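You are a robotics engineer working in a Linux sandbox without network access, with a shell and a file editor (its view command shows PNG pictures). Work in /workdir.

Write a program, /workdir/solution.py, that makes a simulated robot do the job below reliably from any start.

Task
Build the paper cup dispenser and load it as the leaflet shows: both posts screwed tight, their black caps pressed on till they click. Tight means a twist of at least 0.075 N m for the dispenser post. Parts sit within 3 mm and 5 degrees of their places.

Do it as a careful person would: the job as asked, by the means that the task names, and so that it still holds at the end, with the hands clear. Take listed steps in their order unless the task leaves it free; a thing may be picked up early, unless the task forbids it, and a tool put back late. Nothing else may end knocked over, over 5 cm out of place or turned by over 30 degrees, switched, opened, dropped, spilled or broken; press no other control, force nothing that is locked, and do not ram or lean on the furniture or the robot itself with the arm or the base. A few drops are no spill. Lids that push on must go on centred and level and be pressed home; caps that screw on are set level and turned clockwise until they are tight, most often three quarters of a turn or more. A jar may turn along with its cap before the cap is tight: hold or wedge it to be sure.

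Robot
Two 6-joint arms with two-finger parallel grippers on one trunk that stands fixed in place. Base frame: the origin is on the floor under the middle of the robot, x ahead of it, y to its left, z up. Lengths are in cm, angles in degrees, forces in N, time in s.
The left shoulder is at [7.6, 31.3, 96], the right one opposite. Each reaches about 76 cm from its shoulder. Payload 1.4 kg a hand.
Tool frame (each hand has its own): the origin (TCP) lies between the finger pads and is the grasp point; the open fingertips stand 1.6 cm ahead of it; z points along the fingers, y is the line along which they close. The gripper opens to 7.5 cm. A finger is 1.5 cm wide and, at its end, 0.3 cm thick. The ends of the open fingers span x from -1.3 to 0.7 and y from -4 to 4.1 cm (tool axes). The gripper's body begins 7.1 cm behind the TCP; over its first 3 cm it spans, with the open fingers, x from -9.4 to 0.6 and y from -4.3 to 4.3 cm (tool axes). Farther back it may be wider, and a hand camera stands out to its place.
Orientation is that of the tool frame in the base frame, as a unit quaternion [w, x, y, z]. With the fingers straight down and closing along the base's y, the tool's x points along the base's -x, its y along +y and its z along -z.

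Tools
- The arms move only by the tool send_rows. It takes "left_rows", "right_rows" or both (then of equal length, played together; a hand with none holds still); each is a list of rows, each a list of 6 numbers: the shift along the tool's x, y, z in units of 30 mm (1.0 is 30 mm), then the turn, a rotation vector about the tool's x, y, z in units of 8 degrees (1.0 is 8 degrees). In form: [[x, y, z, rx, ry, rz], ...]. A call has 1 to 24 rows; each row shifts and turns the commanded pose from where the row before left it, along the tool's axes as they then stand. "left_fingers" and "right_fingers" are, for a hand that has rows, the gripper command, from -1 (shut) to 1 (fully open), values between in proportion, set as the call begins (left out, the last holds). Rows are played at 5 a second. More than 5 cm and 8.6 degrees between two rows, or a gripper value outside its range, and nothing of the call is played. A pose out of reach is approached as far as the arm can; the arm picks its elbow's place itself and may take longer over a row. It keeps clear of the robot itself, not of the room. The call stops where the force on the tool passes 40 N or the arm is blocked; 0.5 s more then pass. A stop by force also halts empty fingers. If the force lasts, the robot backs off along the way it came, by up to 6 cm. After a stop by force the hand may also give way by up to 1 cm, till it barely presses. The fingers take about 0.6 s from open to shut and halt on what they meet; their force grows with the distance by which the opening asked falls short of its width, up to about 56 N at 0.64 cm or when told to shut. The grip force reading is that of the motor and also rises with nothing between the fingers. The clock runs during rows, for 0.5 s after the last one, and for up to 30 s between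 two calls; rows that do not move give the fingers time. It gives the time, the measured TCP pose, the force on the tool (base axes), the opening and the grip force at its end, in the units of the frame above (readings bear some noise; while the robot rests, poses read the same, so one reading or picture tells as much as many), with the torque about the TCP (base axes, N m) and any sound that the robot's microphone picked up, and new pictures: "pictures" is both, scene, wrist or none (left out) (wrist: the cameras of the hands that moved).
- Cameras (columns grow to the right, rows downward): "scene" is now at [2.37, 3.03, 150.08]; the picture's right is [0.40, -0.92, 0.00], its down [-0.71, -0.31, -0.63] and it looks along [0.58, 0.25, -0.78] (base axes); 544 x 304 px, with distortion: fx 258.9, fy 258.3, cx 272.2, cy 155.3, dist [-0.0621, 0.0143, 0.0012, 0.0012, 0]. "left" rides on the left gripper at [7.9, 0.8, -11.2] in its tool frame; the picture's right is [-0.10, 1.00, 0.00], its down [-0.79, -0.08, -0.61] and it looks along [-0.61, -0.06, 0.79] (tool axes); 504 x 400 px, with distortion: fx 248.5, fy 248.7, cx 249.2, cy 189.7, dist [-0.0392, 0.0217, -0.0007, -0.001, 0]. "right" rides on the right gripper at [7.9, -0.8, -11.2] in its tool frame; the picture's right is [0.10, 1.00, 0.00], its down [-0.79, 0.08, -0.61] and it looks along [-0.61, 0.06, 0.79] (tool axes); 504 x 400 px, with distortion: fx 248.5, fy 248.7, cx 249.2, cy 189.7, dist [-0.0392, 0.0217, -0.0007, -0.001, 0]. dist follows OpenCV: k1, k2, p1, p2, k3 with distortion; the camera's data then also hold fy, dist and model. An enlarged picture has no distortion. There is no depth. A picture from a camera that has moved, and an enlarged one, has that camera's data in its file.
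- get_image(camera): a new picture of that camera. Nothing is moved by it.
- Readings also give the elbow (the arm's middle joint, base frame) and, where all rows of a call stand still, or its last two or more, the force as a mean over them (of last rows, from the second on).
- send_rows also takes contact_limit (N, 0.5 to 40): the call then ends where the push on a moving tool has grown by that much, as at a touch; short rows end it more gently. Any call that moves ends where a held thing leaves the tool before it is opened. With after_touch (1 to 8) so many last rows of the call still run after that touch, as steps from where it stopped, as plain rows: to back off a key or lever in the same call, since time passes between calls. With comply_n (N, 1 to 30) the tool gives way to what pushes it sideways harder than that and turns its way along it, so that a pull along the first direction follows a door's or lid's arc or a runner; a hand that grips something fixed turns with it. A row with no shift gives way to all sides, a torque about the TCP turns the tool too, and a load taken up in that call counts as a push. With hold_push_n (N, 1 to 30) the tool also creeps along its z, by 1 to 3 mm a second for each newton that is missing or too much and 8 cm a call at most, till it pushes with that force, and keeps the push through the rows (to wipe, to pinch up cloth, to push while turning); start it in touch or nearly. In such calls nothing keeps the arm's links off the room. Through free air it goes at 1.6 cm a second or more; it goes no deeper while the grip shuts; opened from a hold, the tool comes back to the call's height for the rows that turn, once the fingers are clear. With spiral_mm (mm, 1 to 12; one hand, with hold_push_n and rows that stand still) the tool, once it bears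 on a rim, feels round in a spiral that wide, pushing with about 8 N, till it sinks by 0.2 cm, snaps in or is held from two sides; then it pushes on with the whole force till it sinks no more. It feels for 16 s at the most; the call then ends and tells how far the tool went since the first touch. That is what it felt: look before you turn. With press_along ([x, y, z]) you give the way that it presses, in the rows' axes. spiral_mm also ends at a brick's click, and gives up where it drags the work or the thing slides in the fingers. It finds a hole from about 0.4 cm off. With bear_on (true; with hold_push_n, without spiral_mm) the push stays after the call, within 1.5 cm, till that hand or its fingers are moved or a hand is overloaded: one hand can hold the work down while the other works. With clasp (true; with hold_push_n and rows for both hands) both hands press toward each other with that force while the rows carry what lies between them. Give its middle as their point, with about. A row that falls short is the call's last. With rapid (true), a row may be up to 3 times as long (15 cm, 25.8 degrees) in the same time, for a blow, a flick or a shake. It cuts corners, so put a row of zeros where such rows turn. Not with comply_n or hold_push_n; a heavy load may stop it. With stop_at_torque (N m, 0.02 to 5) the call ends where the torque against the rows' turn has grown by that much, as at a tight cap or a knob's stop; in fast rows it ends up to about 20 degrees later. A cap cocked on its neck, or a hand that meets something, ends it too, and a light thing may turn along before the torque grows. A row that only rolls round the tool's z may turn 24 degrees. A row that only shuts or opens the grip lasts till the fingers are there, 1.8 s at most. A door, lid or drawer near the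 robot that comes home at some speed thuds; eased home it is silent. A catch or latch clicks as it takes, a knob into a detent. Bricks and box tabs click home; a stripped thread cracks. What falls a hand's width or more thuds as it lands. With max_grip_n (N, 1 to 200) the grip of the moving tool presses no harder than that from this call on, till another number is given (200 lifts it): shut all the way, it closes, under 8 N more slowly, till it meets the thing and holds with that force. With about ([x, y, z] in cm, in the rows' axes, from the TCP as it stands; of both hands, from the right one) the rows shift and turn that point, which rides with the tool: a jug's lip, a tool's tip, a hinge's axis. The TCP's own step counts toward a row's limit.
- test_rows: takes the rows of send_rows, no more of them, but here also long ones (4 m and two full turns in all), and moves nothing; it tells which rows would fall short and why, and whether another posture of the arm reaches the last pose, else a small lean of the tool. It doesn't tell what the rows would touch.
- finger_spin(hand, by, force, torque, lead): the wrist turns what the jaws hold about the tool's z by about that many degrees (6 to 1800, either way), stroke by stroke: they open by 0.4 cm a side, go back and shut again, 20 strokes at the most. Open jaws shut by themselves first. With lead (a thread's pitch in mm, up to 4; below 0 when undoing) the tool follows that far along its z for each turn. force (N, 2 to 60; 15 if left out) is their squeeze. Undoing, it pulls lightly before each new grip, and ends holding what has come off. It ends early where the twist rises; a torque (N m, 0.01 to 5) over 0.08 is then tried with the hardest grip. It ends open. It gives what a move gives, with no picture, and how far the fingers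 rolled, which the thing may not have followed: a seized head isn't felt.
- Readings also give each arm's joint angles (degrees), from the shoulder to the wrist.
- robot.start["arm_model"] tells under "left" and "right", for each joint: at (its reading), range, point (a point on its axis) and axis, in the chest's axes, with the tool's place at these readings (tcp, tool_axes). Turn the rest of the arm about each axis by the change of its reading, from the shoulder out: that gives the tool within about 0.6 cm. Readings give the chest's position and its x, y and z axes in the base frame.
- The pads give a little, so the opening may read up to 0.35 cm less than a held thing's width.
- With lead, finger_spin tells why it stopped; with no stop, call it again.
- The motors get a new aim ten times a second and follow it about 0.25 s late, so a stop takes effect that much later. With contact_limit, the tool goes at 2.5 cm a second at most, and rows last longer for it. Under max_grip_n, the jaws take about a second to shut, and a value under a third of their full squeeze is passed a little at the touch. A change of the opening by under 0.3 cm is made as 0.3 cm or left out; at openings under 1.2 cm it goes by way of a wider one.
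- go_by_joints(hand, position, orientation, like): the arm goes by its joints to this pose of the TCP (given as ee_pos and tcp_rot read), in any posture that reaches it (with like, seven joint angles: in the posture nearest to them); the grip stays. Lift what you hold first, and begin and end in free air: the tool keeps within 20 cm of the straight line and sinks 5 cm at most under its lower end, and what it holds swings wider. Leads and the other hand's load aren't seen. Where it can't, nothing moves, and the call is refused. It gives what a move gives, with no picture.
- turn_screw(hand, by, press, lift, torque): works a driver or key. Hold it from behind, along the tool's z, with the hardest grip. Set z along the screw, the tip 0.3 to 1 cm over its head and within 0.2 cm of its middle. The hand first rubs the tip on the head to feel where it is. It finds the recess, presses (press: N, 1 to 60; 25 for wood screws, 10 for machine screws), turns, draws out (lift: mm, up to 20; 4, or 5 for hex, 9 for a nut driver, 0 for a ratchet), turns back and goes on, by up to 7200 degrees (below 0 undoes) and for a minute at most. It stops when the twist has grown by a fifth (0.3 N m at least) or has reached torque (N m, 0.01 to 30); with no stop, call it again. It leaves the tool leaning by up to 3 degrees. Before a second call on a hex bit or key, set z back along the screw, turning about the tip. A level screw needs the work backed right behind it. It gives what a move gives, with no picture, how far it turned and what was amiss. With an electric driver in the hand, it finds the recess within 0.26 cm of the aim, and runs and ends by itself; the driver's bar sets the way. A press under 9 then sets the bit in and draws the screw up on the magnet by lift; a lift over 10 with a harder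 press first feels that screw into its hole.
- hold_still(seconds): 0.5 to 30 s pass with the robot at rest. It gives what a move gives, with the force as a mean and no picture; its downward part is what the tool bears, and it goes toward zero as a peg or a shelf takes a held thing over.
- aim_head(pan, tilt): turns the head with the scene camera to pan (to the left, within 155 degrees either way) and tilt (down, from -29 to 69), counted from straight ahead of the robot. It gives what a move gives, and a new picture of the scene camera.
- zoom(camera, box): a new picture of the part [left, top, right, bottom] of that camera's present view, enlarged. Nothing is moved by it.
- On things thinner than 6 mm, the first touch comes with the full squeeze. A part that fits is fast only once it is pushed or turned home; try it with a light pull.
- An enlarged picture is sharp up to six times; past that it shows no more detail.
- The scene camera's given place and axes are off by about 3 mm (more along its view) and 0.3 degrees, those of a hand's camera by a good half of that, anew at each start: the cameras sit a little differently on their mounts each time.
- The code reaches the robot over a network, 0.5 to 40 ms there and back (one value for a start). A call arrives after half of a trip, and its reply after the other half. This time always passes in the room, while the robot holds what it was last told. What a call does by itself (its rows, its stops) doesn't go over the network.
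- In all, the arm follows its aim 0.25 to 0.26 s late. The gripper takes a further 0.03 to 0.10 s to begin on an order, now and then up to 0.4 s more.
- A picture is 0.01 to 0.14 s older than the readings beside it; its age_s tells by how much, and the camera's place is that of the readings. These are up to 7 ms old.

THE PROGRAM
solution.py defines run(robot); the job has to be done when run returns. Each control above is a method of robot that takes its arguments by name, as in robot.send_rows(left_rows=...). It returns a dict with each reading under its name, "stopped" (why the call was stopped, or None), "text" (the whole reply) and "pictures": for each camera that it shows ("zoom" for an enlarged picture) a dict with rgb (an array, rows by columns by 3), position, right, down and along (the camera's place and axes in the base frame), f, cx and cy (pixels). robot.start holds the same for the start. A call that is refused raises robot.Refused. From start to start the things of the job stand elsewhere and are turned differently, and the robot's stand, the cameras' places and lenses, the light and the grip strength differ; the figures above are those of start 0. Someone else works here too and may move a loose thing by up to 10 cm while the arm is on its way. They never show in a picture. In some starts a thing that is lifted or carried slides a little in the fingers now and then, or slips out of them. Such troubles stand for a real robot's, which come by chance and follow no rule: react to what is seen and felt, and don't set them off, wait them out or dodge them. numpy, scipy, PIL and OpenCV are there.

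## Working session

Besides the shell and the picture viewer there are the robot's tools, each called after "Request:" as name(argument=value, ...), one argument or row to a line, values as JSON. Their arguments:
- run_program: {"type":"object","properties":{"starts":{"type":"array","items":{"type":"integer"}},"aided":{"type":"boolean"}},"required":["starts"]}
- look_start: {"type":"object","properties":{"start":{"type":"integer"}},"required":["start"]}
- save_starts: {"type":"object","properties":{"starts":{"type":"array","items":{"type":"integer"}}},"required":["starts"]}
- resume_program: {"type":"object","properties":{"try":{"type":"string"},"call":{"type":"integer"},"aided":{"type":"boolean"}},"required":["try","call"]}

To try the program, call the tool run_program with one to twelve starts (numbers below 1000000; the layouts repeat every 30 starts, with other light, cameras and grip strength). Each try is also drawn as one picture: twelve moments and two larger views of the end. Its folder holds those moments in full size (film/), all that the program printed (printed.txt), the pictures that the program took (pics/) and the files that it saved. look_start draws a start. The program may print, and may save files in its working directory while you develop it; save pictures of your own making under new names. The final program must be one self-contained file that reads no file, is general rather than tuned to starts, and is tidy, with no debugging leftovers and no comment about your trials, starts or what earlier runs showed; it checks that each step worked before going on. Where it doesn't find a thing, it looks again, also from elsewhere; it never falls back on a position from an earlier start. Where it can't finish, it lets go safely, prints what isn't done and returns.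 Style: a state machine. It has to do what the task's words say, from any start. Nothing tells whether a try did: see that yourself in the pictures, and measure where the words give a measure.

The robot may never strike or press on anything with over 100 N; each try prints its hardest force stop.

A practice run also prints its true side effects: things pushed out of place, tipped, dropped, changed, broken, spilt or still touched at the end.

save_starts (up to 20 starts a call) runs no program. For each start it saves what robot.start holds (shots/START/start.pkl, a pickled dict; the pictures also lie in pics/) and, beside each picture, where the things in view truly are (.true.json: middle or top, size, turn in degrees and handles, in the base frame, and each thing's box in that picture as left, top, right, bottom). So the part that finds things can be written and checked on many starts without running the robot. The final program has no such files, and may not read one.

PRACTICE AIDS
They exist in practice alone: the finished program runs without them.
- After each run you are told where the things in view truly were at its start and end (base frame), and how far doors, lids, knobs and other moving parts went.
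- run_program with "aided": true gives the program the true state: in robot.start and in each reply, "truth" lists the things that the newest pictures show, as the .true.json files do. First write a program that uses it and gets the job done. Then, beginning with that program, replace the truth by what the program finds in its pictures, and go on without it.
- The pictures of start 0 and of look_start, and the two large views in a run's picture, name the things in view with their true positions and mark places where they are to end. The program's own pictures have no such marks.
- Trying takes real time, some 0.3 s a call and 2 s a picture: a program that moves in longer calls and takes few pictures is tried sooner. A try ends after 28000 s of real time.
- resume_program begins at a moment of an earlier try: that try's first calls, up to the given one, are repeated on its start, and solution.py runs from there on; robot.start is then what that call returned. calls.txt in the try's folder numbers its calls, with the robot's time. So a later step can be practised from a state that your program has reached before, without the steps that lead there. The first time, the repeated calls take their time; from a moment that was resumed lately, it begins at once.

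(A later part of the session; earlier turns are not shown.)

```bash
cd /workdir; python3 - <<'E'
import json,pickle,collections
T={}
for s in range(30):
    th={}
    for c in ['scene','left','right']:
        for t in json.load(open(f'shots/{s}/pics/000_{c}.true.json'))['things']:
            th[(t['name'],tuple(t['centre']))]=t
    T[s]=list(th.values())
names=collections.Counter(t['name'] for s in T for t in T[s])
print(names)
for n in names:
    print(n)
    for s in T:
        print('  ',s,[ (t['centre'],t['yaw'],t['tilt'],t['foot_top_z']) for t in T[s] if t['name']==n], set(tuple(t['size']) for t in T[s] if t['name']==n))
E
```

```text
Counter({'dispenser post': 60, 'post cap': 59, 'dispenser foot': 30, 'blue ring plate': 30, 'clear dispenser tube': 30, 'white ring plate': 30, 'tasting cup stack': 30, 'dispenser lid': 30, 'first dispenser parts board': 30, 'rubber collar': 29, 'second dispenser parts board': 25})
dispenser foot
   0 [([54.8, 16.5, 74.1], -90.0, 0, [73.0, 75.3])] {(15.2, 9.6, 2.3)}
   1 [([49.8, 6.5, 74.1], -107.0, 0, [73.0, 75.3])] {(15.2, 9.6, 2.3)}
   2 [([52.7, 13.2, 74.1], -83.0, 0, [73.0, 75.3])] {(15.2, 9.6, 2.3)}
   3 [([50.2, -2.1, 74.1], -85.0, 0, [73.0, 75.3])] {(15.2, 9.6, 2.3)}
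   4 [([50.4, 7.7, 74.1], -98.0, 0, [73.0, 75.3])] {(15.2, 9.6, 2.3)}
   5 [([44.4, 3.2, 74.1], -101.0, 0, [73.0, 75.3])] {(15.2, 9.6, 2.3)}
   6 [([41.0, 11.0, 74.1], -94.0, 0, [73.0, 75.3])] {(15.2, 9.6, 2.3)}
   7 [([48.3, 5.6, 74.1], -116.0, 0, [73.0, 75.3])] {(15.2, 9.6, 2.3)}
   8 [([52.8, 2.0, 74.1], -69.0, 0, [73.0, 75.3])] {(15.2, 9.6, 2.3)}
   9 [([47.6, 13.1, 74.1], -112.0, 0, [73.0, 75.3])] {(15.2, 9.6, 2.3)}
   10 [([43.5, 4.4, 74.1], -58.0, 0, [73.0, 75.3])] {(15.2, 9.6, 2.3)}
   11 [([48.3, 11.1, 74.1], -80.0, 0, [73.0, 75.3])] {(15.2, 9.6, 2.3)}
   12 [([52.2, 6.6, 74.1], -106.0, 0, [73.0, 75.3])] {(15.2, 9.6, 2.3)}
   13 [([49.5, 2.9, 74.1], -78.0, 0, [73.0, 75.3])] {(15.2, 9.6, 2.3)}
   14 [([53.9, 4.0, 74.1], -73.0, 0, [73.0, 75.3])] {(15.2, 9.6, 2.3)}
   15 [([51.5, 3.4, 74.1], -92.0, 0, [73.0, 75.3])] {(15.2, 9.6, 2.3)}
   16 [([51.0, 6.7, 74.1], -84.0, 0, [73.0, 75.3])] {(15.2, 9.6, 2.3)}
   17 [([41.6, 3.4, 74.1], -76.0, 0, [73.0, 75.3])] {(15.2, 9.6, 2.3)}
   18 [([46.9, -5.7, 74.1], -93.0, 0, [73.0, 75.3])] {(15.2, 9.6, 2.3)}
   19 [([53.9, 3.4, 74.1], -86.0, 0, [73.0, 75.3])] {(15.2, 9.6, 2.3)}
   20 [([49.6, 11.5, 74.1], -123.0, 0, [73.0, 75.3])] {(15.2, 9.6, 2.3)}
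   21 [([45.2, 7.7, 74.1], -84.0, 0, [73.0, 75.3])] {(15.2, 9.6, 2.3)}
   22 [([50.0, 1.6, 74.1], -103.0, 0, [73.0, 75.3])] {(15.2, 9.6, 2.3)}
   23 [([42.4, 3.5, 74.1], -104.0, 0, [73.0, 75.3])] {(15.2, 9.6, 2.3)}
   24 [([46.8, 13.0, 74.1], -89.0, 0, [73.0, 75.3])] {(15.2, 9.6, 2.3)}
   25 [([42.4, -0.7, 74.1], -73.0, 0, [73.0, 75.3])] {(15.2, 9.6, 2.3)}
   26 [([44.5, 14.6, 74.1], -82.0, 0, [73.0, 75.3])] {(15.2, 9.6, 2.3)}
   27 [([51.4, -5.9, 74.1], -85.0, 0, [73.0, 75.3])] {(15.2, 9.6, 2.3)}
   28 [([51.7, 4.4, 74.1], -95.0, 0, [73.0, 75.3])] {(15.2, 9.6, 2.3)}
   29 [([50.5, 12.2, 74.1], -86.0, 0, [73.0, 75.3])] {(15.2, 9.6, 2.3)}
blue ring plate
   0 [([49.3, 47.0, 75.0], 0.0, 0, [74.6, 75.4])] {(13.0, 7.2, 0.8)}
   1 [([39.5, 36.4, 75.0], 4.0, 0, [74.6, 75.4])] {(13.0, 7.2, 0.8)}
   2 [([49.3, 42.0, 75.0], 0.0, 0, [74.6, 75.4])] {(13.0, 7.2, 0.8)}
   3 [([44.8, 31.5, 75.0], -2.0, 0, [74.6, 75.4])] {(13.0, 7.2, 0.8)}
   4 [([44.8, 35.8, 75.0], -3.0, 0, [74.6, 75.4])] {(13.0, 7.2, 0.8)}
   5 [([39.3, 32.0, 75.0], 0.0, 0, [74.6, 75.4])] {(13.0, 7.2, 0.8)}
   6 [([39.7, 41.4, 75.0], 2.0, 0, [74.6, 75.4])] {(13.0, 7.2, 0.8)}
   7 [([44.3, 37.0, 75.0], 0.0, 0, [74.6, 75.4])] {(13.0, 7.2, 0.8)}
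   8 [([49.2, 31.2, 75.0], 0.0, 0, [74.6, 75.4])] {(13.0, 7.2, 0.8)}
   9 [([44.3, 42.0, 75.0], 0.0, 0, [74.6, 75.4])] {(13.0, 7.2, 0.8)}
   10 [([39.3, 32.0, 75.0], 0.0, 0, [74.6, 75.4])] {(13.0, 7.2, 0.8)}
   11 [([44.1, 40.9, 75.0], 4.0, 0, [74.6, 75.4])] {(13.0, 7.2, 0.8)}
   12 [([47.5, 36.1, 75.0], -1.0, 0, [74.6, 75.4])] {(13.0, 7.2, 0.8)}
   13 [([44.3, 37.0, 75.0], 0.0, 0, [74.6, 75.4])] {(13.0, 7.2, 0.8)}
   14 [([47.0, 31.7, 75.0], -3.0, 0, [74.6, 75.4])] {(13.0, 7.2, 0.8)}
   15 [([50.6, 36.1, 75.0], -2.0, 0, [74.6, 75.4])] {(13.0, 7.2, 0.8)}
   16 [([49.3, 37.0, 75.0], 0.0, 0, [74.6, 75.4])] {(13.0, 7.2, 0.8)}
   17 [([39.3, 32.0, 75.0], 0.0, 0, [74.6, 75.4])] {(13.0, 7.2, 0.8)}
   18 [([44.3, 27.0, 75.0], 0.0, 0, [74.6, 75.4])] {(13.0, 7.2, 0.8)}
   19 [([48.4, 29.9, 75.0], 3.0, 0, [74.6, 75.4])] {(13.0, 7.2, 0.8)}
   20 [([40.9, 41.2, 75.0], 2.0, 0, [74.6, 75.4])] {(13.0, 7.2, 0.8)}
   21 [([39.3, 42.0, 75.0], 0.0, 0, [74.6, 75.4])] {(13.0, 7.2, 0.8)}
   22 [([44.3, 32.0, 75.0], 0.0, 0, [74.6, 75.4])] {(13.0, 7.2, 0.8)}
   23 [([39.3, 32.0, 75.0], 0.0, 0, [74.6, 75.4])] {(13.0, 7.2, 0.8)}
   24 [([43.6, 41.9, 75.0], -3.0, 0, [74.6, 75.4])] {(13.0, 7.2, 0.8)}
   25 [([39.3, 27.0, 75.0], 0.0, 0, [74.6, 75.4])] {(13.0, 7.2, 0.8)}
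   26 [([39.3, 47.0, 75.0], 0.0, 0, [74.6, 75.4])] {(13.0, 7.2, 0.8)}
   27 [([49.3, 27.0, 75.0], 0.0, 0, [74.6, 75.4])] {(13.0, 7.2, 0.8)}
   28 [([49.3, 37.0, 75.0], 0.0, 0, [74.6, 75.4])] {(13.0, 7.2, 0.8)}
   29 [([45.2, 46.2, 75.0], 2.0, 0, [74.6, 75.4])] {(13.0, 7.2, 0.8)}
rubber collar
   0 [([52.3, 36.0, 74.9], -90.0, 0, [73.8, 76.0])] {(6.1, 6.1, 2.2)}
   1 [([43.3, 25.6, 74.9], -86.0, 0, [73.8, 76.0])] {(6.1, 6.1, 2.2)}
   2 [([52.3, 31.0, 74.9], -90.0, 0, [73.8, 76.0])] {(6.1, 6.1, 2.2)}
   3 [([47.4, 20.4, 74.9], -92.0, 0, [73.8, 76.0])] {(6.1, 6.1, 2.2)}
   4 [([45.6, 26.2, 74.9], -47.0, 0, [73.8, 76.0])] {(6.1, 6.1, 2.2)}
   5 [([42.3, 21.0, 74.9], -90.0, 0, [73.8, 76.0])] {(6.1, 6.1, 2.2)}
   6 [([40.0, 32.6, 74.9], 89.0, 0, [73.8, 76.0])] {(6.1, 6.1, 2.2)}
   7 [([47.3, 26.0, 74.9], -90.0, 0, [73.8, 76.0])] {(6.1, 6.1, 2.2)}
   8 [([50.0, 21.2, 74.9], 26.0, 0, [73.8, 76.0])] {(6.1, 6.1, 2.2)}
   9 [([47.3, 31.0, 74.9], -90.0, 0, [73.8, 76.0])] {(6.1, 6.1, 2.2)}
   10 [([46.6, 21.4, 74.9], 31.0, 0, [73.8, 76.0])] {(6.1, 6.1, 2.2)}
   11 [([45.9, 31.1, 74.9], 167.0, 0, [73.8, 76.0])] {(6.1, 6.1, 2.2)}
   12 [([50.3, 25.1, 74.9], -91.0, 0, [73.8, 76.0])] {(6.1, 6.1, 2.2)}
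   13 [([47.3, 26.0, 74.9], -90.0, 0, [73.8, 76.0])] {(6.1, 6.1, 2.2)}
   14 [([49.3, 20.6, 74.9], -93.0, 0, [73.8, 76.0])] {(6.1, 6.1, 2.2)}
   15 [([50.8, 25.2, 74.9], 179.0, 0, [73.8, 76.0])] {(6.1, 6.1, 2.2)}
   16 [([55.7, 28.7, 74.9], -179.0, 0, [73.8, 76.0])] {(6.1, 6.1, 2.2)}
   17 [([41.0, 23.2, 74.9], -14.0, 0, [73.8, 76.0])] {(6.1, 6.1, 2.2)}
   18 [([47.3, 16.0, 74.9], -90.0, 0, [73.8, 76.0])] {(6.1, 6.1, 2.2)}
   19 [([51.3, 20.3, 74.9], -10.0, 0, [73.8, 76.0])] {(6.1, 6.1, 2.2)}
   20 [([44.4, 30.3, 74.9], -88.0, 0, [73.8, 76.0])] {(6.1, 6.1, 2.2)}
   21 [([42.3, 31.0, 74.9], -90.0, 0, [73.8, 76.0])] {(6.1, 6.1, 2.2)}
   22 [([47.3, 21.0, 74.9], -90.0, 0, [73.8, 76.0])] {(6.1, 6.1, 2.2)}
   23 [([42.3, 21.0, 74.9], -90.0, 0, [73.8, 76.0])] {(6.1, 6.1, 2.2)}
   24 [([42.8, 31.7, 74.9], 21.0, 0, [73.8, 76.0])] {(6.1, 6.1, 2.2)}
   25 [([43.9, 17.3, 74.9], 149.0, 0, [73.8, 76.0])] {(6.1, 6.1, 2.2)}
   26 [([42.3, 36.0, 74.9], -90.0, 0, [73.8, 76.0])] {(6.1, 6.1, 2.2)}
   27 [([52.3, 16.0, 74.9], -90.0, 0, [73.8, 76.0])] {(6.1, 6.1, 2.2)}
   28 [] set()
   29 [([42.6, 35.9, 74.9], -173.0, 0, [73.8, 76.0])] {(6.1, 6.1, 2.2)}
clear dispenser tube
   0 [([69.2, 39.4, 78.4], 72.0, 11, [72.8, 84.0])] {(5.5, 5.5, 10.0)}
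   1 [([53.8, 25.6, 78.8], 138.0, 0, [73.8, 83.8])] {(5.5, 5.5, 10.0)}
   2 [([70.2, 28.2, 78.0], -86.0, 0, [73.0, 83.0])] {(5.5, 5.5, 10.0)}
   3 [([64.8, 16.6, 78.4], -85.0, 10, [72.9, 83.8])] {(5.5, 5.5, 10.0)}
   4 [([68.3, 29.1, 75.7], 83.0, 90, [71.9, 79.5])] {(5.5, 5.5, 10.0)}
   5 [([63.3, 32.3, 78.0], -46.0, 0, [73.0, 83.0])] {(5.5, 5.5, 10.0)}
   6 [([56.8, 34.8, 78.8], 85.0, 0, [73.8, 83.8])] {(5.5, 5.5, 10.0)}
   7 [([71.0, 27.2, 78.0], 133.0, 0, [73.0, 83.0])] {(5.5, 5.5, 10.0)}
   8 [([70.8, 11.8, 75.7], 50.0, 90, [71.9, 79.5])] {(5.5, 5.5, 10.0)}
   9 [([67.5, 33.2, 78.0], -55.0, 0, [73.0, 83.0])] {(5.5, 5.5, 10.0)}
   10 [([66.7, 19.8, 78.0], 149.0, 0, [73.0, 83.0])] {(5.5, 5.5, 10.0)}
   11 [([68.8, 25.5, 75.7], -108.0, 90, [71.9, 79.5])] {(5.5, 5.5, 10.0)}
   12 [([70.6, 27.3, 78.0], -128.0, 0, [73.0, 83.0])] {(5.5, 5.5, 10.0)}
   13 [([64.7, 34.3, 78.0], -90.0, 0, [73.0, 83.0])] {(5.5, 5.5, 10.0)}
   14 [([69.7, 16.2, 78.0], 174.0, 0, [73.0, 83.0])] {(5.5, 5.5, 10.0)}
   15 [([70.0, 21.1, 78.4], 117.0, 11, [72.8, 84.1])] {(5.5, 5.5, 10.0)}
   16 [([76.2, 25.9, 78.0], 20.0, 0, [73.0, 83.0])] {(5.5, 5.5, 10.0)}
   17 [([62.0, 24.4, 78.0], -81.0, 0, [73.0, 83.0])] {(5.5, 5.5, 10.0)}
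   18 [([66.2, 16.8, 76.8], 69.0, 76, [71.9, 81.8])] {(5.5, 5.5, 10.0)}
   19 [([70.1, 20.9, 78.0], -24.0, 0, [73.0, 83.0])] {(5.5, 5.5, 10.0)}
   20 [([65.3, 30.6, 78.0], -76.0, 0, [73.0, 83.0])] {(5.5, 5.5, 10.0)}
   21 [([53.8, 28.0, 78.8], 129.0, 0, [73.8, 83.8])] {(5.5, 5.5, 10.0)}
   22 [([58.3, 16.4, 78.8], -5.0, 0, [73.8, 83.8])] {(5.5, 5.5, 10.0)}
   23 [([51.9, 19.0, 78.8], 166.0, 0, [73.8, 83.8])] {(5.5, 5.5, 10.0)}
   24 [([55.3, 36.0, 78.8], 55.0, 0, [73.8, 83.8])] {(5.5, 5.5, 10.0)}
   25 [([60.7, 11.6, 78.0], 85.0, 0, [73.0, 83.0])] {(5.5, 5.5, 10.0)}
   26 [([65.6, 42.0, 78.0], 134.0, 0, [73.0, 83.0])] {(5.5, 5.5, 10.0)}
   27 [([72.1, 12.0, 78.0], -115.0, 0, [73.0, 83.0])] {(5.5, 5.5, 10.0)}
   28 [([61.4, 22.4, 78.8], 77.0, 0, [73.8, 83.8])] {(5.5, 5.5, 10.0)}
   29 [([62.3, 39.5, 78.8], -36.0, 0, [73.8, 83.8])] {(5.5, 5.5, 10.0)}
white ring plate
   0 [([49.3, -14.0, 75.0], 0.0, 0, [74.6, 75.4])] {(13.0, 7.2, 0.8)}
   1 [([44.3, -24.0, 75.0], 0.0, 0, [74.6, 75.4])] {(13.0, 7.2, 0.8)}
   2 [([49.3, -19.0, 75.0], 0.0, 0, [74.6, 75.4])] {(13.0, 7.2, 0.8)}
   3 [([44.3, -29.0, 75.0], 0.0, 0, [74.6, 75.4])] {(13.0, 7.2, 0.8)}
   4 [([43.0, -24.0, 75.0], 0.0, 0, [74.6, 75.4])] {(13.0, 7.2, 0.8)}
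   5 [([37.2, -28.3, 75.0], -3.0, 0, [74.6, 75.4])] {(13.0, 7.2, 0.8)}
   6 [([39.3, -19.0, 75.0], 0.0, 0, [74.6, 75.4])] {(13.0, 7.2, 0.8)}
   7 [([41.6, -23.5, 75.0], -4.0, 0, [74.6, 75.4])] {(13.0, 7.2, 0.8)}
   8 [([49.3, -29.0, 75.0], 0.0, 0, [74.6, 75.4])] {(13.0, 7.2, 0.8)}
   9 [([44.3, -19.0, 75.0], 0.0, 0, [74.6, 75.4])] {(13.0, 7.2, 0.8)}
   10 [([37.8, -28.7, 75.0], -1.0, 0, [74.6, 75.4])] {(13.0, 7.2, 0.8)}
   11 [([44.3, -19.0, 75.0], 0.0, 0, [74.6, 75.4])] {(13.0, 7.2, 0.8)}
   12 [([49.3, -24.0, 75.0], 0.0, 0, [74.6, 75.4])] {(13.0, 7.2, 0.8)}
   13 [([44.3, -24.0, 75.0], 0.0, 0, [74.6, 75.4])] {(13.0, 7.2, 0.8)}
   14 [([48.1, -28.7, 75.0], 3.0, 0, [74.6, 75.4])] {(13.0, 7.2, 0.8)}
   15 [([49.3, -24.0, 75.0], 0.0, 0, [74.6, 75.4])] {(13.0, 7.2, 0.8)}
   16 [([48.1, -22.9, 75.0], -5.0, 0, [74.6, 75.4])] {(13.0, 7.2, 0.8)}
   17 [([39.3, -29.0, 75.0], 0.0, 0, [74.6, 75.4])] {(13.0, 7.2, 0.8)}
   18 [([43.8, -33.5, 75.0], 0.0, 0, [74.6, 75.4])] {(13.0, 7.2, 0.8)}
   19 [([49.3, -29.0, 75.0], 0.0, 0, [74.6, 75.4])] {(13.0, 7.2, 0.8)}
   20 [([44.3, -19.0, 75.0], 0.0, 0, [74.6, 75.4])] {(13.0, 7.2, 0.8)}
   21 [([39.3, -19.0, 75.0], 0.0, 0, [74.6, 75.4])] {(13.0, 7.2, 0.8)}
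   22 [([44.3, -29.0, 75.0], 0.0, 0, [74.6, 75.4])] {(13.0, 7.2, 0.8)}
   23 [([34.4, -27.6, 75.0], -21.0, 0, [74.6, 75.4])] {(13.0, 7.2, 0.8)}
   24 [([44.3, -19.0, 75.0], 0.0, 0, [74.6, 75.4])] {(13.0, 7.2, 0.8)}
   25 [([36.2, -32.8, 75.0], -5.0, 0, [74.6, 75.4])] {(13.0, 7.2, 0.8)}
   26 [([39.3, -14.0, 75.0], 0.0, 0, [74.6, 75.4])] {(13.0, 7.2, 0.8)}
   27 [([49.3, -34.0, 75.0], 0.0, 0, [74.6, 75.4])] {(13.0, 7.2, 0.8)}
   28 [([49.3, -24.0, 75.0], 0.0, 0, [74.6, 75.4])] {(13.0, 7.2, 0.8)}
   29 [([44.3, -14.0, 75.0], 0.0, 0, [74.6, 75.4])] {(13.0, 7.2, 0.8)}
tasting cup stack
   0 [([71.0, 2.6, 78.6], -23.0, 0, [73.0, 84.2])] {(4.9, 4.9, 11.2)}
   1 [([61.2, -10.8, 79.4], -171.0, 0, [73.8, 85.0])] {(4.9, 4.9, 11.2)}
   2 [([69.0, -8.1, 78.6], -108.0, 0, [73.0, 84.2])] {(4.9, 4.9, 11.2)}
   3 [([61.2, -19.8, 79.4], 84.0, 0, [73.8, 85.0])] {(4.9, 4.9, 11.2)}
   4 [([54.7, -8.6, 79.4], 59.0, 0, [73.8, 85.0])] {(4.9, 4.9, 11.2)}
   5 [([54.8, -1.7, 75.4], 176.0, 90, [72.0, 78.8])] {(4.9, 4.9, 11.2)}
   6 [([63.2, -14.2, 78.6], -178.0, 0, [73.0, 84.2])] {(4.9, 4.9, 11.2)}
   7 [([54.1, -10.4, 79.4], -98.0, 0, [73.8, 85.0])] {(4.9, 4.9, 11.2)}
   8 [([63.0, -16.6, 79.4], 118.0, 0, [73.8, 85.0])] {(4.9, 4.9, 11.2)}
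   9 [([66.7, -3.5, 78.6], -127.0, 0, [73.0, 84.2])] {(4.9, 4.9, 11.2)}
   10 [([53.3, -23.1, 79.4], -42.0, 0, [73.8, 85.0])] {(4.9, 4.9, 11.2)}
   11 [([58.2, -5.2, 79.4], 117.0, 0, [73.8, 85.0])] {(4.9, 4.9, 11.2)}
   12 [([65.1, -9.7, 79.4], -4.0, 0, [73.8, 85.0])] {(4.9, 4.9, 11.2)}
   13 [([70.8, -15.1, 78.6], 122.0, 0, [73.0, 84.2])] {(4.9, 4.9, 11.2)}
   14 [([69.4, -19.3, 78.6], -148.0, 0, [73.0, 84.2])] {(4.9, 4.9, 11.2)}
   15 [([71.8, -12.2, 78.6], 114.0, 0, [73.0, 84.2])] {(4.9, 4.9, 11.2)}
   16 [([60.8, -11.4, 79.4], -36.0, 0, [73.8, 85.0])] {(4.9, 4.9, 11.2)}
   17 [([52.4, -14.2, 79.4], -136.0, 0, [73.8, 85.0])] {(4.9, 4.9, 11.2)}
   18 [([69.9, -29.2, 78.6], -158.0, 0, [73.0, 84.2])] {(4.9, 4.9, 11.2)}
   19 [([71.9, -17.2, 78.6], -177.0, 0, [73.0, 84.2])] {(4.9, 4.9, 11.2)}
   20 [([59.7, -8.4, 79.4], 103.0, 0, [73.8, 85.0])] {(4.9, 4.9, 11.2)}
   21 [([62.3, -5.5, 78.6], -84.0, 0, [73.0, 84.2])] {(4.9, 4.9, 11.2)}
   22 [([71.0, -26.1, 78.6], -177.0, 0, [73.0, 84.2])] {(4.9, 4.9, 11.2)}
   23 [([60.1, -19.4, 78.6], -133.0, 0, [73.0, 84.2])] {(4.9, 4.9, 11.2)}
   24 [([56.3, 12.4, 75.4], -42.0, 90, [72.5, 78.2])] {(4.9, 4.9, 11.2)}
   25 [([51.0, -22.7, 79.4], 39.0, 0, [73.8, 85.0])] {(4.9, 4.9, 11.2)}
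   26 [([51.6, -9.0, 79.4], 164.0, 0, [73.8, 85.0])] {(4.9, 4.9, 11.2)}
   27 [([66.4, -22.4, 79.4], -141.0, 0, [73.8, 85.0])] {(4.9, 4.9, 11.2)}
   28 [([65.0, -17.4, 79.4], 135.0, 0, [73.8, 85.0])] {(4.9, 4.9, 11.2)}
   29 [([66.9, -9.1, 76.5], -137.0, 70, [71.6, 81.4])] {(4.9, 4.9, 11.2)}
dispenser lid
   0 [([50.4, -2.2, 75.2], -24.0, 0, [73.8, 76.6])] {(5.5, 5.5, 2.8)}
   1 [([45.2, -12.0, 75.2], -113.0, 0, [73.8, 76.6])] {(5.5, 5.5, 2.8)}
   2 [([52.3, -8.0, 75.2], -90.0, 0, [73.8, 76.6])] {(5.5, 5.5, 2.8)}
   3 [([47.1, -19.4, 75.2], 120.0, 0, [73.8, 76.6])] {(5.5, 5.5, 2.8)}
   4 [([46.4, -14.3, 75.2], 9.0, 0, [73.8, 76.6])] {(5.5, 5.5, 2.8)}
   5 [([43.0, -19.0, 75.2], -75.0, 0, [73.8, 76.6])] {(5.5, 5.5, 2.8)}
   6 [([40.4, -7.2, 75.2], -76.0, 0, [73.8, 76.6])] {(5.5, 5.5, 2.8)}
   7 [([46.8, -14.8, 75.2], 178.0, 0, [73.8, 76.6])] {(5.5, 5.5, 2.8)}
   8 [([52.3, -18.0, 75.2], -90.0, 0, [73.8, 76.6])] {(5.5, 5.5, 2.8)}
   9 [([47.5, -9.9, 75.2], -98.0, 0, [73.8, 76.6])] {(5.5, 5.5, 2.8)}
   10 [([42.8, -18.6, 75.2], 52.0, 0, [73.8, 76.6])] {(5.5, 5.5, 2.8)}
   11 [([48.1, -11.1, 75.2], 178.0, 0, [73.8, 76.6])] {(5.5, 5.5, 2.8)}
   12 [([52.3, -13.0, 75.2], -90.0, 0, [73.8, 76.6])] {(5.5, 5.5, 2.8)}
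   13 [([45.3, -15.5, 75.2], 104.0, 0, [73.8, 76.6])] {(5.5, 5.5, 2.8)}
   14 [([50.4, -19.0, 75.2], -32.0, 0, [73.8, 76.6])] {(5.5, 5.5, 2.8)}
   15 [([52.3, -13.0, 75.2], -90.0, 0, [73.8, 76.6])] {(5.5, 5.5, 2.8)}
   16 [([52.2, -12.3, 75.2], -95.0, 0, [73.8, 76.6])] {(5.5, 5.5, 2.8)}
   17 [([42.3, -18.0, 75.2], -90.0, 0, [73.8, 76.6])] {(5.5, 5.5, 2.8)}
   18 [([48.4, -22.5, 75.2], 127.0, 0, [73.8, 76.6])] {(5.5, 5.5, 2.8)}
   19 [([53.4, -20.5, 75.2], -157.0, 0, [73.8, 76.6])] {(5.5, 5.5, 2.8)}
   20 [([46.5, -10.7, 75.2], 86.0, 0, [73.8, 76.6])] {(5.5, 5.5, 2.8)}
   21 [([45.2, -9.0, 75.2], 5.0, 0, [73.8, 76.6])] {(5.5, 5.5, 2.8)}
   22 [([50.1, -18.2, 75.2], 9.0, 0, [73.8, 76.6])] {(5.5, 5.5, 2.8)}
   23 [([42.1, -21.0, 75.2], -101.0, 0, [73.8, 76.6])] {(5.5, 5.5, 2.8)}
   24 [([41.3, -7.6, 75.2], -84.0, 0, [73.8, 76.6])] {(5.5, 5.5, 2.8)}
   25 [([37.6, -23.0, 75.2], 98.0, 0, [73.8, 76.6])] {(5.5, 5.5, 2.8)}
   26 [([42.3, -3.0, 75.2], -90.0, 0, [73.8, 76.6])] {(5.5, 5.5, 2.8)}
   27 [([49.2, -24.8, 75.2], -38.0, 0, [73.8, 76.6])] {(5.5, 5.5, 2.8)}
   28 [([48.9, -12.0, 75.2], 178.0, 0, [73.8, 76.6])] {(5.5, 5.5, 2.8)}
   29 [([44.7, -4.2, 75.2], -121.0, 0, [73.8, 76.6])] {(5.5, 5.5, 2.8)}
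dispenser post
   0 [([62.8, 48.5, 83.1], -90.0, 0, [73.8, 92.4]), ([62.8, -15.5, 83.1], -90.0, 0, [73.8, 92.4])] {(1.8, 1.8, 18.6)}
   1 [([52.9, 38.9, 83.1], -86.0, 0, [73.8, 92.4]), ([57.8, -25.5, 83.1], -90.0, 0, [73.8, 92.4])] {(1.8, 1.8, 18.6)}
   2 [([62.8, 43.5, 83.1], -90.0, 0, [73.8, 92.4]), ([62.8, -20.5, 83.1], -90.0, 0, [73.8, 92.4])] {(1.8, 1.8, 18.6)}
   3 [([58.3, 32.6, 83.1], -92.0, 0, [73.8, 92.4]), ([57.8, -30.5, 83.1], -90.0, 0, [73.8, 92.4])] {(1.8, 1.8, 18.6)}
   4 [([58.4, 36.6, 83.1], -93.0, 0, [73.8, 92.4]), ([56.5, -25.6, 83.1], -90.0, 0, [73.8, 92.4])] {(1.8, 1.8, 18.6)}
   5 [([52.8, 33.5, 83.1], -90.0, 0, [73.8, 92.4]), ([50.6, -30.5, 83.1], -93.0, 0, [73.8, 92.4])] {(1.8, 1.8, 18.6)}
   6 [([53.1, 43.5, 83.1], -88.0, 0, [73.8, 92.4]), ([52.8, -20.5, 83.1], -90.0, 0, [73.8, 92.4])] {(1.8, 1.8, 18.6)}
   7 [([57.8, 38.5, 83.1], -90.0, 0, [73.8, 92.4]), ([54.9, -25.9, 83.1], -94.0, 0, [73.8, 92.4])] {(1.8, 1.8, 18.6)}
   8 [([62.7, 32.7, 83.1], -90.0, 0, [73.8, 92.4]), ([62.8, -30.5, 83.1], -90.0, 0, [73.8, 92.4])] {(1.8, 1.8, 18.6)}
   9 [([57.8, 43.5, 83.1], -90.0, 0, [73.8, 92.4]), ([57.8, -20.5, 83.1], -90.0, 0, [73.8, 92.4])] {(1.8, 1.8, 18.6)}
   10 [([52.8, 33.5, 83.1], -90.0, 0, [73.8, 92.4]), ([51.3, -30.5, 83.1], -91.0, 0, [73.8, 92.4])] {(1.8, 1.8, 18.6)}
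   11 [([57.4, 43.3, 83.1], -86.0, 0, [73.8, 92.4]), ([57.8, -20.5, 83.1], -90.0, 0, [73.8, 92.4])] {(1.8, 1.8, 18.6)}
   12 [([61.1, 37.3, 83.1], -91.0, 0, [73.8, 92.4]), ([62.8, -25.5, 83.1], -90.0, 0, [73.8, 92.4])] {(1.8, 1.8, 18.6)}
   13 [([57.8, 38.5, 83.1], -90.0, 0, [73.8, 92.4]), ([57.8, -25.5, 83.1], -90.0, 0, [73.8, 92.4])] {(1.8, 1.8, 18.6)}
   14 [([60.5, 32.4, 83.1], -93.0, 0, [73.8, 92.4]), ([61.7, -29.4, 83.1], -87.0, 0, [73.8, 92.4])] {(1.8, 1.8, 18.6)}
   15 [([64.1, 37.2, 83.1], -92.0, 0, [73.8, 92.4]), ([62.8, -25.5, 83.1], -90.0, 0, [73.8, 92.4])] {(1.8, 1.8, 18.6)}
   16 [([62.8, 38.5, 83.1], -90.0, 0, [73.8, 92.4]), ([61.4, -25.7, 83.1], -95.0, 0, [73.8, 92.4])] {(1.8, 1.8, 18.6)}
   17 [([52.8, 33.5, 83.1], -90.0, 0, [73.8, 92.4]), ([52.8, -30.5, 83.1], -90.0, 0, [73.8, 92.4])] {(1.8, 1.8, 18.6)}
   18 [([57.8, 28.5, 83.1], -90.0, 0, [73.8, 92.4]), ([57.3, -35.0, 83.1], -90.0, 0, [73.8, 92.4])] {(1.8, 1.8, 18.6)}
   19 [([61.8, 32.1, 83.1], -87.0, 0, [73.8, 92.4]), ([62.8, -30.5, 83.1], -90.0, 0, [73.8, 92.4])] {(1.8, 1.8, 18.6)}
   20 [([54.4, 43.2, 83.1], -88.0, 0, [73.8, 92.4]), ([57.8, -20.5, 83.1], -90.0, 0, [73.8, 92.4])] {(1.8, 1.8, 18.6)}
   21 [([52.8, 43.5, 83.1], -90.0, 0, [73.8, 92.4]), ([52.8, -20.5, 83.1], -90.0, 0, [73.8, 92.4])] {(1.8, 1.8, 18.6)}
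   22 [([57.8, 33.5, 83.1], -90.0, 0, [73.8, 92.4]), ([57.8, -30.5, 83.1], -90.0, 0, [73.8, 92.4])] {(1.8, 1.8, 18.6)}
   23 [([52.8, 33.5, 83.1], -90.0, 0, [73.8, 92.4]), ([46.5, -33.7, 83.1], -111.0, 0, [73.8, 92.4])] {(1.8, 1.8, 18.6)}
   24 [([57.2, 42.7, 83.1], -93.0, 0, [73.8, 92.4]), ([57.8, -20.5, 83.1], -90.0, 0, [73.8, 92.4])] {(1.8, 1.8, 18.6)}
   25 [([52.8, 28.5, 83.1], -90.0, 0, [73.8, 92.4]), ([49.5, -35.5, 83.1], -95.0, 0, [73.8, 92.4])] {(1.8, 1.8, 18.6)}
   26 [([52.8, 48.5, 83.1], -90.0, 0, [73.8, 92.4]), ([52.8, -15.5, 83.1], -90.0, 0, [73.8, 92.4])] {(1.8, 1.8, 18.6)}
   27 [([62.8, 28.5, 83.1], -90.0, 0, [73.8, 92.4]), ([62.8, -35.5, 83.1], -90.0, 0, [73.8, 92.4])] {(1.8, 1.8, 18.6)}
   28 [([62.8, 38.5, 83.1], -90.0, 0, [73.8, 92.4]), ([62.8, -25.5, 83.1], -90.0, 0, [73.8, 92.4])] {(1.8, 1.8, 18.6)}
   29 [([58.7, 48.1, 83.1], -88.0, 0, [73.8, 92.4]), ([57.8, -15.5, 83.1], -90.0, 0, [73.8, 92.4])] {(1.8, 1.8, 18.6)}
post cap
   0 [([45.4, 26.1, 74.0], -112.0, 0, [73.0, 75.0]), ([49.7, 6.4, 74.0], -138.0, 0, [73.0, 75.0])] {(1.7, 1.7, 2.0)}
   1 [([33.9, 27.6, 74.8], -72.0, 0, [73.8, 75.8]), ([33.4, -14.7, 74.0], 92.0, 0, [73.0, 75.0])] {(1.7, 1.7, 2.0)}
   2 [([48.0, 23.9, 73.8], -174.0, 87, [72.7, 75.0]), ([50.8, 1.5, 74.0], -133.0, 0, [73.0, 75.0])] {(1.7, 1.7, 2.0)}
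   3 [([39.1, 17.0, 74.8], -178.0, 0, [73.8, 75.8]), ([39.9, -9.9, 73.8], 6.0, 87, [72.7, 75.0])] {(1.7, 1.7, 2.0)}
   4 [([40.8, 19.9, 74.8], -8.0, 0, [73.8, 75.8]), ([39.7, -4.0, 74.0], -30.0, 0, [73.0, 75.0])] {(1.7, 1.7, 2.0)}
   5 [([28.5, 22.1, 74.0], 38.0, 0, [73.0, 75.0]), ([31.4, -18.9, 74.8], 34.0, 0, [73.8, 75.8])] {(1.7, 1.7, 2.0)}
   6 [([29.4, 34.5, 73.8], -93.0, 87, [72.7, 75.0]), ([28.6, -13.3, 74.0], 128.0, 0, [73.0, 75.0])] {(1.7, 1.7, 2.0)}
   7 [([36.4, 22.0, 74.8], -155.0, 0, [73.8, 75.8]), ([38.9, -8.0, 74.8], 98.0, 0, [73.8, 75.8])] {(1.7, 1.7, 2.0)}
   8 [([38.0, 17.0, 73.8], 82.0, 87, [72.7, 75.0]), ([38.2, -18.6, 73.8], -94.0, 87, [72.7, 75.0])] {(1.7, 1.7, 2.0)}
   9 [([32.9, 33.0, 73.8], 81.0, 90, [72.8, 74.8]), ([36.0, 0.2, 74.0], 82.0, 0, [73.0, 75.0])] {(1.7, 1.7, 2.0)}
   10 [([28.3, 20.8, 74.0], -150.0, 0, [73.0, 75.0]), ([39.7, -10.6, 73.8], 178.0, 87, [72.7, 75.0])] {(1.7, 1.7, 2.0)}
   11 [([35.1, 36.2, 74.8], -176.0, 0, [73.8, 75.8]), ([34.5, -0.8, 73.8], 18.0, 87, [72.7, 75.0])] {(1.7, 1.7, 2.0)}
   12 [([43.0, 29.7, 74.8], -139.0, 0, [73.8, 75.8]), ([40.9, -14.0, 74.8], 165.0, 0, [73.8, 75.8])] {(1.7, 1.7, 2.0)}
   13 [([42.4, 16.2, 74.0], -153.0, 0, [73.0, 75.0]), ([35.4, -12.0, 74.8], 56.0, 0, [73.8, 75.8])] {(1.7, 1.7, 2.0)}
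   14 [([44.1, 11.4, 74.0], -129.0, 0, [73.0, 75.0]), ([41.5, -8.1, 74.0], -10.0, 0, [73.0, 75.0])] {(1.7, 1.7, 2.0)}
   15 [([42.4, 27.9, 74.8], -164.0, 0, [73.8, 75.8]), ([40.6, -3.9, 74.0], -69.0, 0, [73.0, 75.0])] {(1.7, 1.7, 2.0)}
   16 [([37.2, 34.3, 73.8], 93.0, 90, [72.8, 74.8]), ([40.1, -12.7, 74.8], -124.0, 0, [73.8, 75.8])] {(1.7, 1.7, 2.0)}
   17 [([32.4, 11.1, 74.0], 177.0, 0, [73.0, 75.0]), ([39.8, -10.4, 74.0], -138.0, 0, [73.0, 75.0])] {(1.7, 1.7, 2.0)}
   18 [([33.4, 26.2, 73.8], 88.0, 90, [72.8, 74.8]), ([40.1, -18.3, 74.8], -30.0, 0, [73.8, 75.8])] {(1.7, 1.7, 2.0)}
   19 [([43.2, 21.7, 74.8], 0.0, 0, [73.8, 75.8])] {(1.7, 1.7, 2.0)}
   20 [([35.8, 33.3, 74.8], 114.0, 0, [73.8, 75.8]), ([35.4, 0.9, 74.0], 137.0, 0, [73.0, 75.0])] {(1.7, 1.7, 2.0)}
   21 [([35.8, 36.1, 74.8], -1.0, 0, [73.8, 75.8]), ([30.2, -4.9, 74.8], 43.0, 0, [73.8, 75.8])] {(1.7, 1.7, 2.0)}
   22 [([44.9, 14.5, 74.0], 123.0, 0, [73.0, 75.0]), ([40.3, -8.8, 74.0], -31.0, 0, [73.0, 75.0])] {(1.7, 1.7, 2.0)}
   23 [([28.3, 25.6, 73.8], -77.0, 87, [72.7, 75.0]), ([33.9, -19.3, 74.8], 51.0, 0, [73.8, 75.8])] {(1.7, 1.7, 2.0)}
   24 [([34.2, 26.3, 74.8], 138.0, 0, [73.8, 75.8]), ([35.5, -9.4, 74.8], -87.0, 0, [73.8, 75.8])] {(1.7, 1.7, 2.0)}
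   25 [([28.6, 18.7, 74.0], -95.0, 0, [73.0, 75.0]), ([28.9, -26.1, 74.8], 94.0, 0, [73.8, 75.8])] {(1.7, 1.7, 2.0)}
   26 [([33.9, 38.4, 74.8], 53.0, 0, [73.8, 75.8]), ([28.6, -6.7, 74.0], 148.0, 0, [73.0, 75.0])] {(1.7, 1.7, 2.0)}
   27 [([41.3, 6.6, 74.0], 67.0, 0, [73.0, 75.0]), ([41.1, -13.5, 74.0], 80.0, 0, [73.0, 75.0])] {(1.7, 1.7, 2.0)}
   28 [([41.2, 17.2, 74.0], 39.0, 0, [73.0, 75.0]), ([39.9, -5.1, 74.0], 104.0, 0, [73.0, 75.0])] {(1.7, 1.7, 2.0)}
   29 [([36.5, 41.1, 74.8], 161.0, 0, [73.8, 75.8]), ([33.1, -0.1, 73.8], -92.0, 90, [72.7, 75.0])] {(1.7, 1.7, 2.0)}
first dispenser parts board
   0 [([53.3, 41.5, 73.9], -90.0, 0, [73.0, 74.9])] {(22.0, 27.0, 1.9)}
   1 [([43.9, 31.2, 73.9], -86.0, 0, [73.0, 74.9])] {(22.0, 27.0, 1.9)}
   2 [([53.3, 36.5, 73.9], -90.0, 0, [73.0, 74.9])] {(22.0, 27.0, 1.9)}
   3 [([48.6, 25.9, 73.9], -92.0, 0, [73.0, 74.9])] {(22.0, 27.0, 1.9)}
   4 [([48.6, 30.1, 73.9], -93.0, 0, [73.0, 74.9])] {(22.0, 27.0, 1.9)}
   5 [([43.3, 26.5, 73.9], -90.0, 0, [73.0, 74.9])] {(22.0, 27.0, 1.9)}
   6 [([43.9, 36.1, 73.9], -88.0, 0, [73.0, 74.9])] {(22.0, 27.0, 1.9)}
   7 [([48.3, 31.5, 73.9], -90.0, 0, [73.0, 74.9])] {(22.0, 27.0, 1.9)}
   8 [([53.2, 25.7, 73.9], -90.0, 0, [73.0, 74.9])] {(22.0, 27.0, 1.9)}
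   9 [([48.3, 36.5, 73.9], -90.0, 0, [73.0, 74.9])] {(22.0, 27.0, 1.9)}
   10 [([43.3, 26.5, 73.9], -90.0, 0, [73.0, 74.9])] {(22.0, 27.0, 1.9)}
   11 [([48.5, 35.7, 73.9], -86.0, 0, [73.0, 74.9])] {(22.0, 27.0, 1.9)}
   12 [([51.4, 30.5, 73.9], -91.0, 0, [73.0, 74.9])] {(22.0, 27.0, 1.9)}
   13 [([48.3, 31.5, 73.9], -90.0, 0, [73.0, 74.9])] {(22.0, 27.0, 1.9)}
   14 [([50.6, 26.0, 73.9], -93.0, 0, [73.0, 74.9])] {(22.0, 27.0, 1.9)}
   15 [([54.4, 30.5, 73.9], -92.0, 0, [73.0, 74.9])] {(22.0, 27.0, 1.9)}
   16 [([53.3, 31.5, 73.9], -90.0, 0, [73.0, 74.9])] {(22.0, 27.0, 1.9)}
   17 [([43.3, 26.5, 73.9], -90.0, 0, [73.0, 74.9])] {(22.0, 27.0, 1.9)}
   18 [([48.3, 21.5, 73.9], -90.0, 0, [73.0, 74.9])] {(22.0, 27.0, 1.9)}
   19 [([52.7, 24.6, 73.9], -87.0, 0, [73.0, 74.9])] {(22.0, 27.0, 1.9)}
   20 [([45.2, 35.9, 73.9], -88.0, 0, [73.0, 74.9])] {(22.0, 27.0, 1.9)}
   21 [([43.3, 36.5, 73.9], -90.0, 0, [73.0, 74.9])] {(22.0, 27.0, 1.9)}
   22 [([48.3, 26.5, 73.9], -90.0, 0, [73.0, 74.9])] {(22.0, 27.0, 1.9)}
   23 [([43.3, 26.5, 73.9], -90.0, 0, [73.0, 74.9])] {(22.0, 27.0, 1.9)}
   24 [([47.3, 36.2, 73.9], -93.0, 0, [73.0, 74.9])] {(22.0, 27.0, 1.9)}
   25 [([43.3, 21.5, 73.9], -90.0, 0, [73.0, 74.9])] {(22.0, 27.0, 1.9)}
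   26 [([43.3, 41.5, 73.9], -90.0, 0, [73.0, 74.9])] {(22.0, 27.0, 1.9)}
   27 [([53.3, 21.5, 73.9], -90.0, 0, [73.0, 74.9])] {(22.0, 27.0, 1.9)}
   28 [([53.3, 31.5, 73.9], -90.0, 0, [73.0, 74.9])] {(22.0, 27.0, 1.9)}
   29 [([49.4, 40.9, 73.9], -88.0, 0, [73.0, 74.9])] {(22.0, 27.0, 1.9)}
second dispenser parts board
   0 [] set()
   1 [([48.3, -18.5, 73.9], -90.0, 0, [73.0, 74.9])] {(22.0, 27.0, 1.9)}
   2 [] set()
   3 [([48.3, -23.5, 73.9], -90.0, 0, [73.0, 74.9])] {(22.0, 27.0, 1.9)}
   4 [([47.0, -18.5, 73.9], -90.0, 0, [73.0, 74.9])] {(22.0, 27.0, 1.9)}
   5 [([41.5, -23.0, 73.9], -93.0, 0, [73.0, 74.9])] {(22.0, 27.0, 1.9)}
   6 [([43.3, -13.5, 73.9], -90.0, 0, [73.0, 74.9])] {(22.0, 27.0, 1.9)}
   7 [([45.9, -18.3, 73.9], -94.0, 0, [73.0, 74.9])] {(22.0, 27.0, 1.9)}
   8 [([53.3, -23.5, 73.9], -90.0, 0, [73.0, 74.9])] {(22.0, 27.0, 1.9)}
   9 [([48.3, -13.5, 73.9], -90.0, 0, [73.0, 74.9])] {(22.0, 27.0, 1.9)}
   10 [([41.9, -23.3, 73.9], -91.0, 0, [73.0, 74.9])] {(22.0, 27.0, 1.9)}
   11 [] set()
   12 [([53.3, -18.5, 73.9], -90.0, 0, [73.0, 74.9])] {(22.0, 27.0, 1.9)}
   13 [([48.3, -18.5, 73.9], -90.0, 0, [73.0, 74.9])] {(22.0, 27.0, 1.9)}
   14 [([51.8, -23.0, 73.9], -87.0, 0, [73.0, 74.9])] {(22.0, 27.0, 1.9)}
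   15 [] set()
   16 [([52.6, -17.8, 73.9], -95.0, 0, [73.0, 74.9])] {(22.0, 27.0, 1.9)}
   17 [([43.3, -23.5, 73.9], -90.0, 0, [73.0, 74.9])] {(22.0, 27.0, 1.9)}
   18 [([47.8, -28.0, 73.9], -90.0, 0, [73.0, 74.9])] {(22.0, 27.0, 1.9)}
   19 [([53.3, -23.5, 73.9], -90.0, 0, [73.0, 74.9])] {(22.0, 27.0, 1.9)}
   20 [([48.3, -13.5, 73.9], -90.0, 0, [73.0, 74.9])] {(22.0, 27.0, 1.9)}
   21 [([43.3, -13.5, 73.9], -90.0, 0, [73.0, 74.9])] {(22.0, 27.0, 1.9)}
   22 [([48.3, -23.5, 73.9], -90.0, 0, [73.0, 74.9])] {(22.0, 27.0, 1.9)}
   23 [([40.1, -23.9, 73.9], -111.0, 0, [73.0, 74.9])] {(22.0, 27.0, 1.9)}
   24 [([48.3, -13.5, 73.9], -90.0, 0, [73.0, 74.9])] {(22.0, 27.0, 1.9)}
   25 [([40.7, -27.7, 73.9], -95.0, 0, [73.0, 74.9])] {(22.0, 27.0, 1.9)}
   26 [([43.3, -8.5, 73.9], -90.0, 0, [73.0, 74.9])] {(22.0, 27.0, 1.9)}
   27 [] set()
   28 [([53.3, -18.5, 73.9], -90.0, 0, [73.0, 74.9])] {(22.0, 27.0, 1.9)}
   29 [([48.3, -8.5, 73.9], -90.0, 0, [73.0, 74.9])] {(22.0, 27.0, 1.9)}
```

```bash
cd /workdir; python3 - <<'E'
import json,pickle,collections
for s in range(30):
    d=pickle.load(open(f'shots/{s}/start.pkl','rb'))
    print(s,d['left_ee_pos'],d['right_ee_pos'],d['head pan, tilt'],d['chest position'], d['pictures']['scene']['f'],d['pictures']['left']['f'],d['pictures']['right']['f'])
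from PIL import Image
W=Image.new('RGB',(544*4,304*4))
for i in range(14):
    W.paste(Image.open(f'shots/{i+16}/pics/000_scene.png'),(544*(i%4),304*(i//4)))
W.save('m0.png')
E
```

```text
0 [24.21, 48.44, 100.14] [27.87, -43.71, 98.3] [23.5, 51.0] [-0.01, -0.0, 96.02] 258.9 248.5 248.5
1 [35.14, 49.24, 95.33] [29.34, -15.68, 99.87] [6.3, 54.0] [-0.01, -0.01, 96.01] 205.7 248.5 248.5
2 [32.16, 53.52, 95.32] [33.34, -51.47, 95.17] [-6.9, 48.1] [-0.0, -0.02, 96.0] 212.0 248.5 248.5
3 [29.42, 41.63, 100.33] [33.83, -20.19, 98.34] [2.0, 55.7] [-0.01, -0.01, 96.0] 235.3 248.5 248.5
4 [27.48, 44.65, 101.51] [34.47, -19.17, 95.08] [2.2, 48.0] [0.0, -0.02, 95.99] 216.2 248.5 248.5
5 [37.04, 45.61, 95.14] [31.0, -24.38, 98.68] [1.9, 59.5] [-0.01, -0.01, 96.0] 247.8 248.5 248.5
6 [31.15, 11.57, 99.58] [30.32, -13.91, 101.51] [6.4, 59.0] [0.01, -0.01, 96.0] 230.2 248.5 248.5
7 [32.32, 8.64, 95.1] [29.12, -16.28, 101.5] [21.3, 51.2] [0.0, 0.02, 96.0] 227.0 248.5 248.5
8 [36.44, 46.7, 95.05] [34.37, -19.49, 95.04] [15.1, 52.4] [0.01, 0.0, 96.0] 203.4 248.5 248.5
9 [30.56, 12.86, 95.06] [29.74, -15.06, 99.95] [9.0, 57.3] [-0.0, 0.01, 96.0] 274.5 248.5 248.5
10 [28.93, 42.07, 95.07] [30.21, -25.23, 95.04] [-2.7, 60.3] [-0.0, 0.01, 96.01] 245.6 248.5 248.5
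11 [32.75, 52.71, 95.21] [32.71, -52.32, 95.24] [10.9, 55.3] [0.0, 0.0, 96.01] 251.3 248.5 248.5
12 [28.03, 44.27, 100.76] [29.65, -15.11, 101.23] [2.6, 53.9] [-0.01, 0.0, 95.99] 276.7 248.5 248.5
13 [28.17, 43.34, 96.93] [29.53, -15.61, 101.16] [6.6, 56.2] [-0.0, 0.01, 95.99] 275.9 248.5 248.5
14 [35.71, 47.77, 95.21] [34.4, -19.43, 95.12] [5.9, 51.3] [-0.01, -0.0, 96.01] 262.5 248.5 248.5
15 [35.05, 49.87, 95.06] [30.32, -54.61, 95.25] [17.6, 51.2] [0.01, -0.02, 95.98] 270.9 248.5 248.5
16 [34.37, 49.87, 95.33] [28.11, -18.07, 100.77] [3.9, 55.6] [-0.01, -0.01, 96.0] 213.6 248.5 248.5
17 [32.27, 9.29, 95.16] [32.43, -22.34, 95.09] [-0.8, 58.7] [-0.0, 0.0, 96.0] 256.4 248.5 248.5
18 [30.22, 39.46, 94.95] [31.02, -24.24, 101.81] [3.2, 57.3] [-0.01, -0.0, 96.01] 261.4 248.5 248.5
19 [36.13, 47.77, 95.2] [32.54, -22.5, 95.11] [20.4, 63.8] [0.0, -0.02, 96.0] 210.9 248.5 248.5
20 [30.92, 12.16, 95.12] [30.14, -14.38, 97.9] [8.5, 57.8] [-0.01, -0.01, 96.01] 238.2 248.5 248.5
21 [33.17, 51.68, 95.15] [34.27, -19.56, 95.09] [5.3, 62.9] [-0.02, 0.0, 96.0] 216.1 248.5 248.5
22 [36.12, 47.09, 95.06] [31.9, -23.15, 100.21] [-1.2, 54.6] [0.01, 0.02, 96.0] 258.1 248.5 248.5
23 [26.85, 4.69, 95.2] [35.85, -22.79, 98.85] [5.3, 60.6] [-0.0, -0.0, 95.98] 225.4 248.5 248.5
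24 [32.57, 52.41, 95.19] [29.69, -15.34, 100.78] [8.1, 57.5] [-0.02, -0.02, 96.01] 234.9 248.5 248.5
25 [30.38, 38.49, 94.79] [32.46, -30.12, 101.02] [0.8, 59.5] [0.02, -0.0, 95.99] 247.6 248.5 248.5
26 [30.56, 13.16, 98.05] [32.31, -8.02, 95.13] [3.5, 68.8] [-0.01, -0.0, 95.99] 213.3 248.5 248.5
27 [30.0, 40.11, 94.84] [25.29, -59.0, 95.3] [10.1, 51.4] [0.01, 0.02, 95.99] 253.3 248.5 248.5
28 [31.17, 11.63, 95.18] [24.74, -48.04, 98.7] [7.1, 53.7] [-0.01, -0.01, 96.01] 254.6 248.5 248.5
29 [30.24, 13.95, 97.7] [34.47, -50.15, 95.32] [11.8, 60.2] [0.0, -0.0, 95.99] 256.8 248.5 248.5
```

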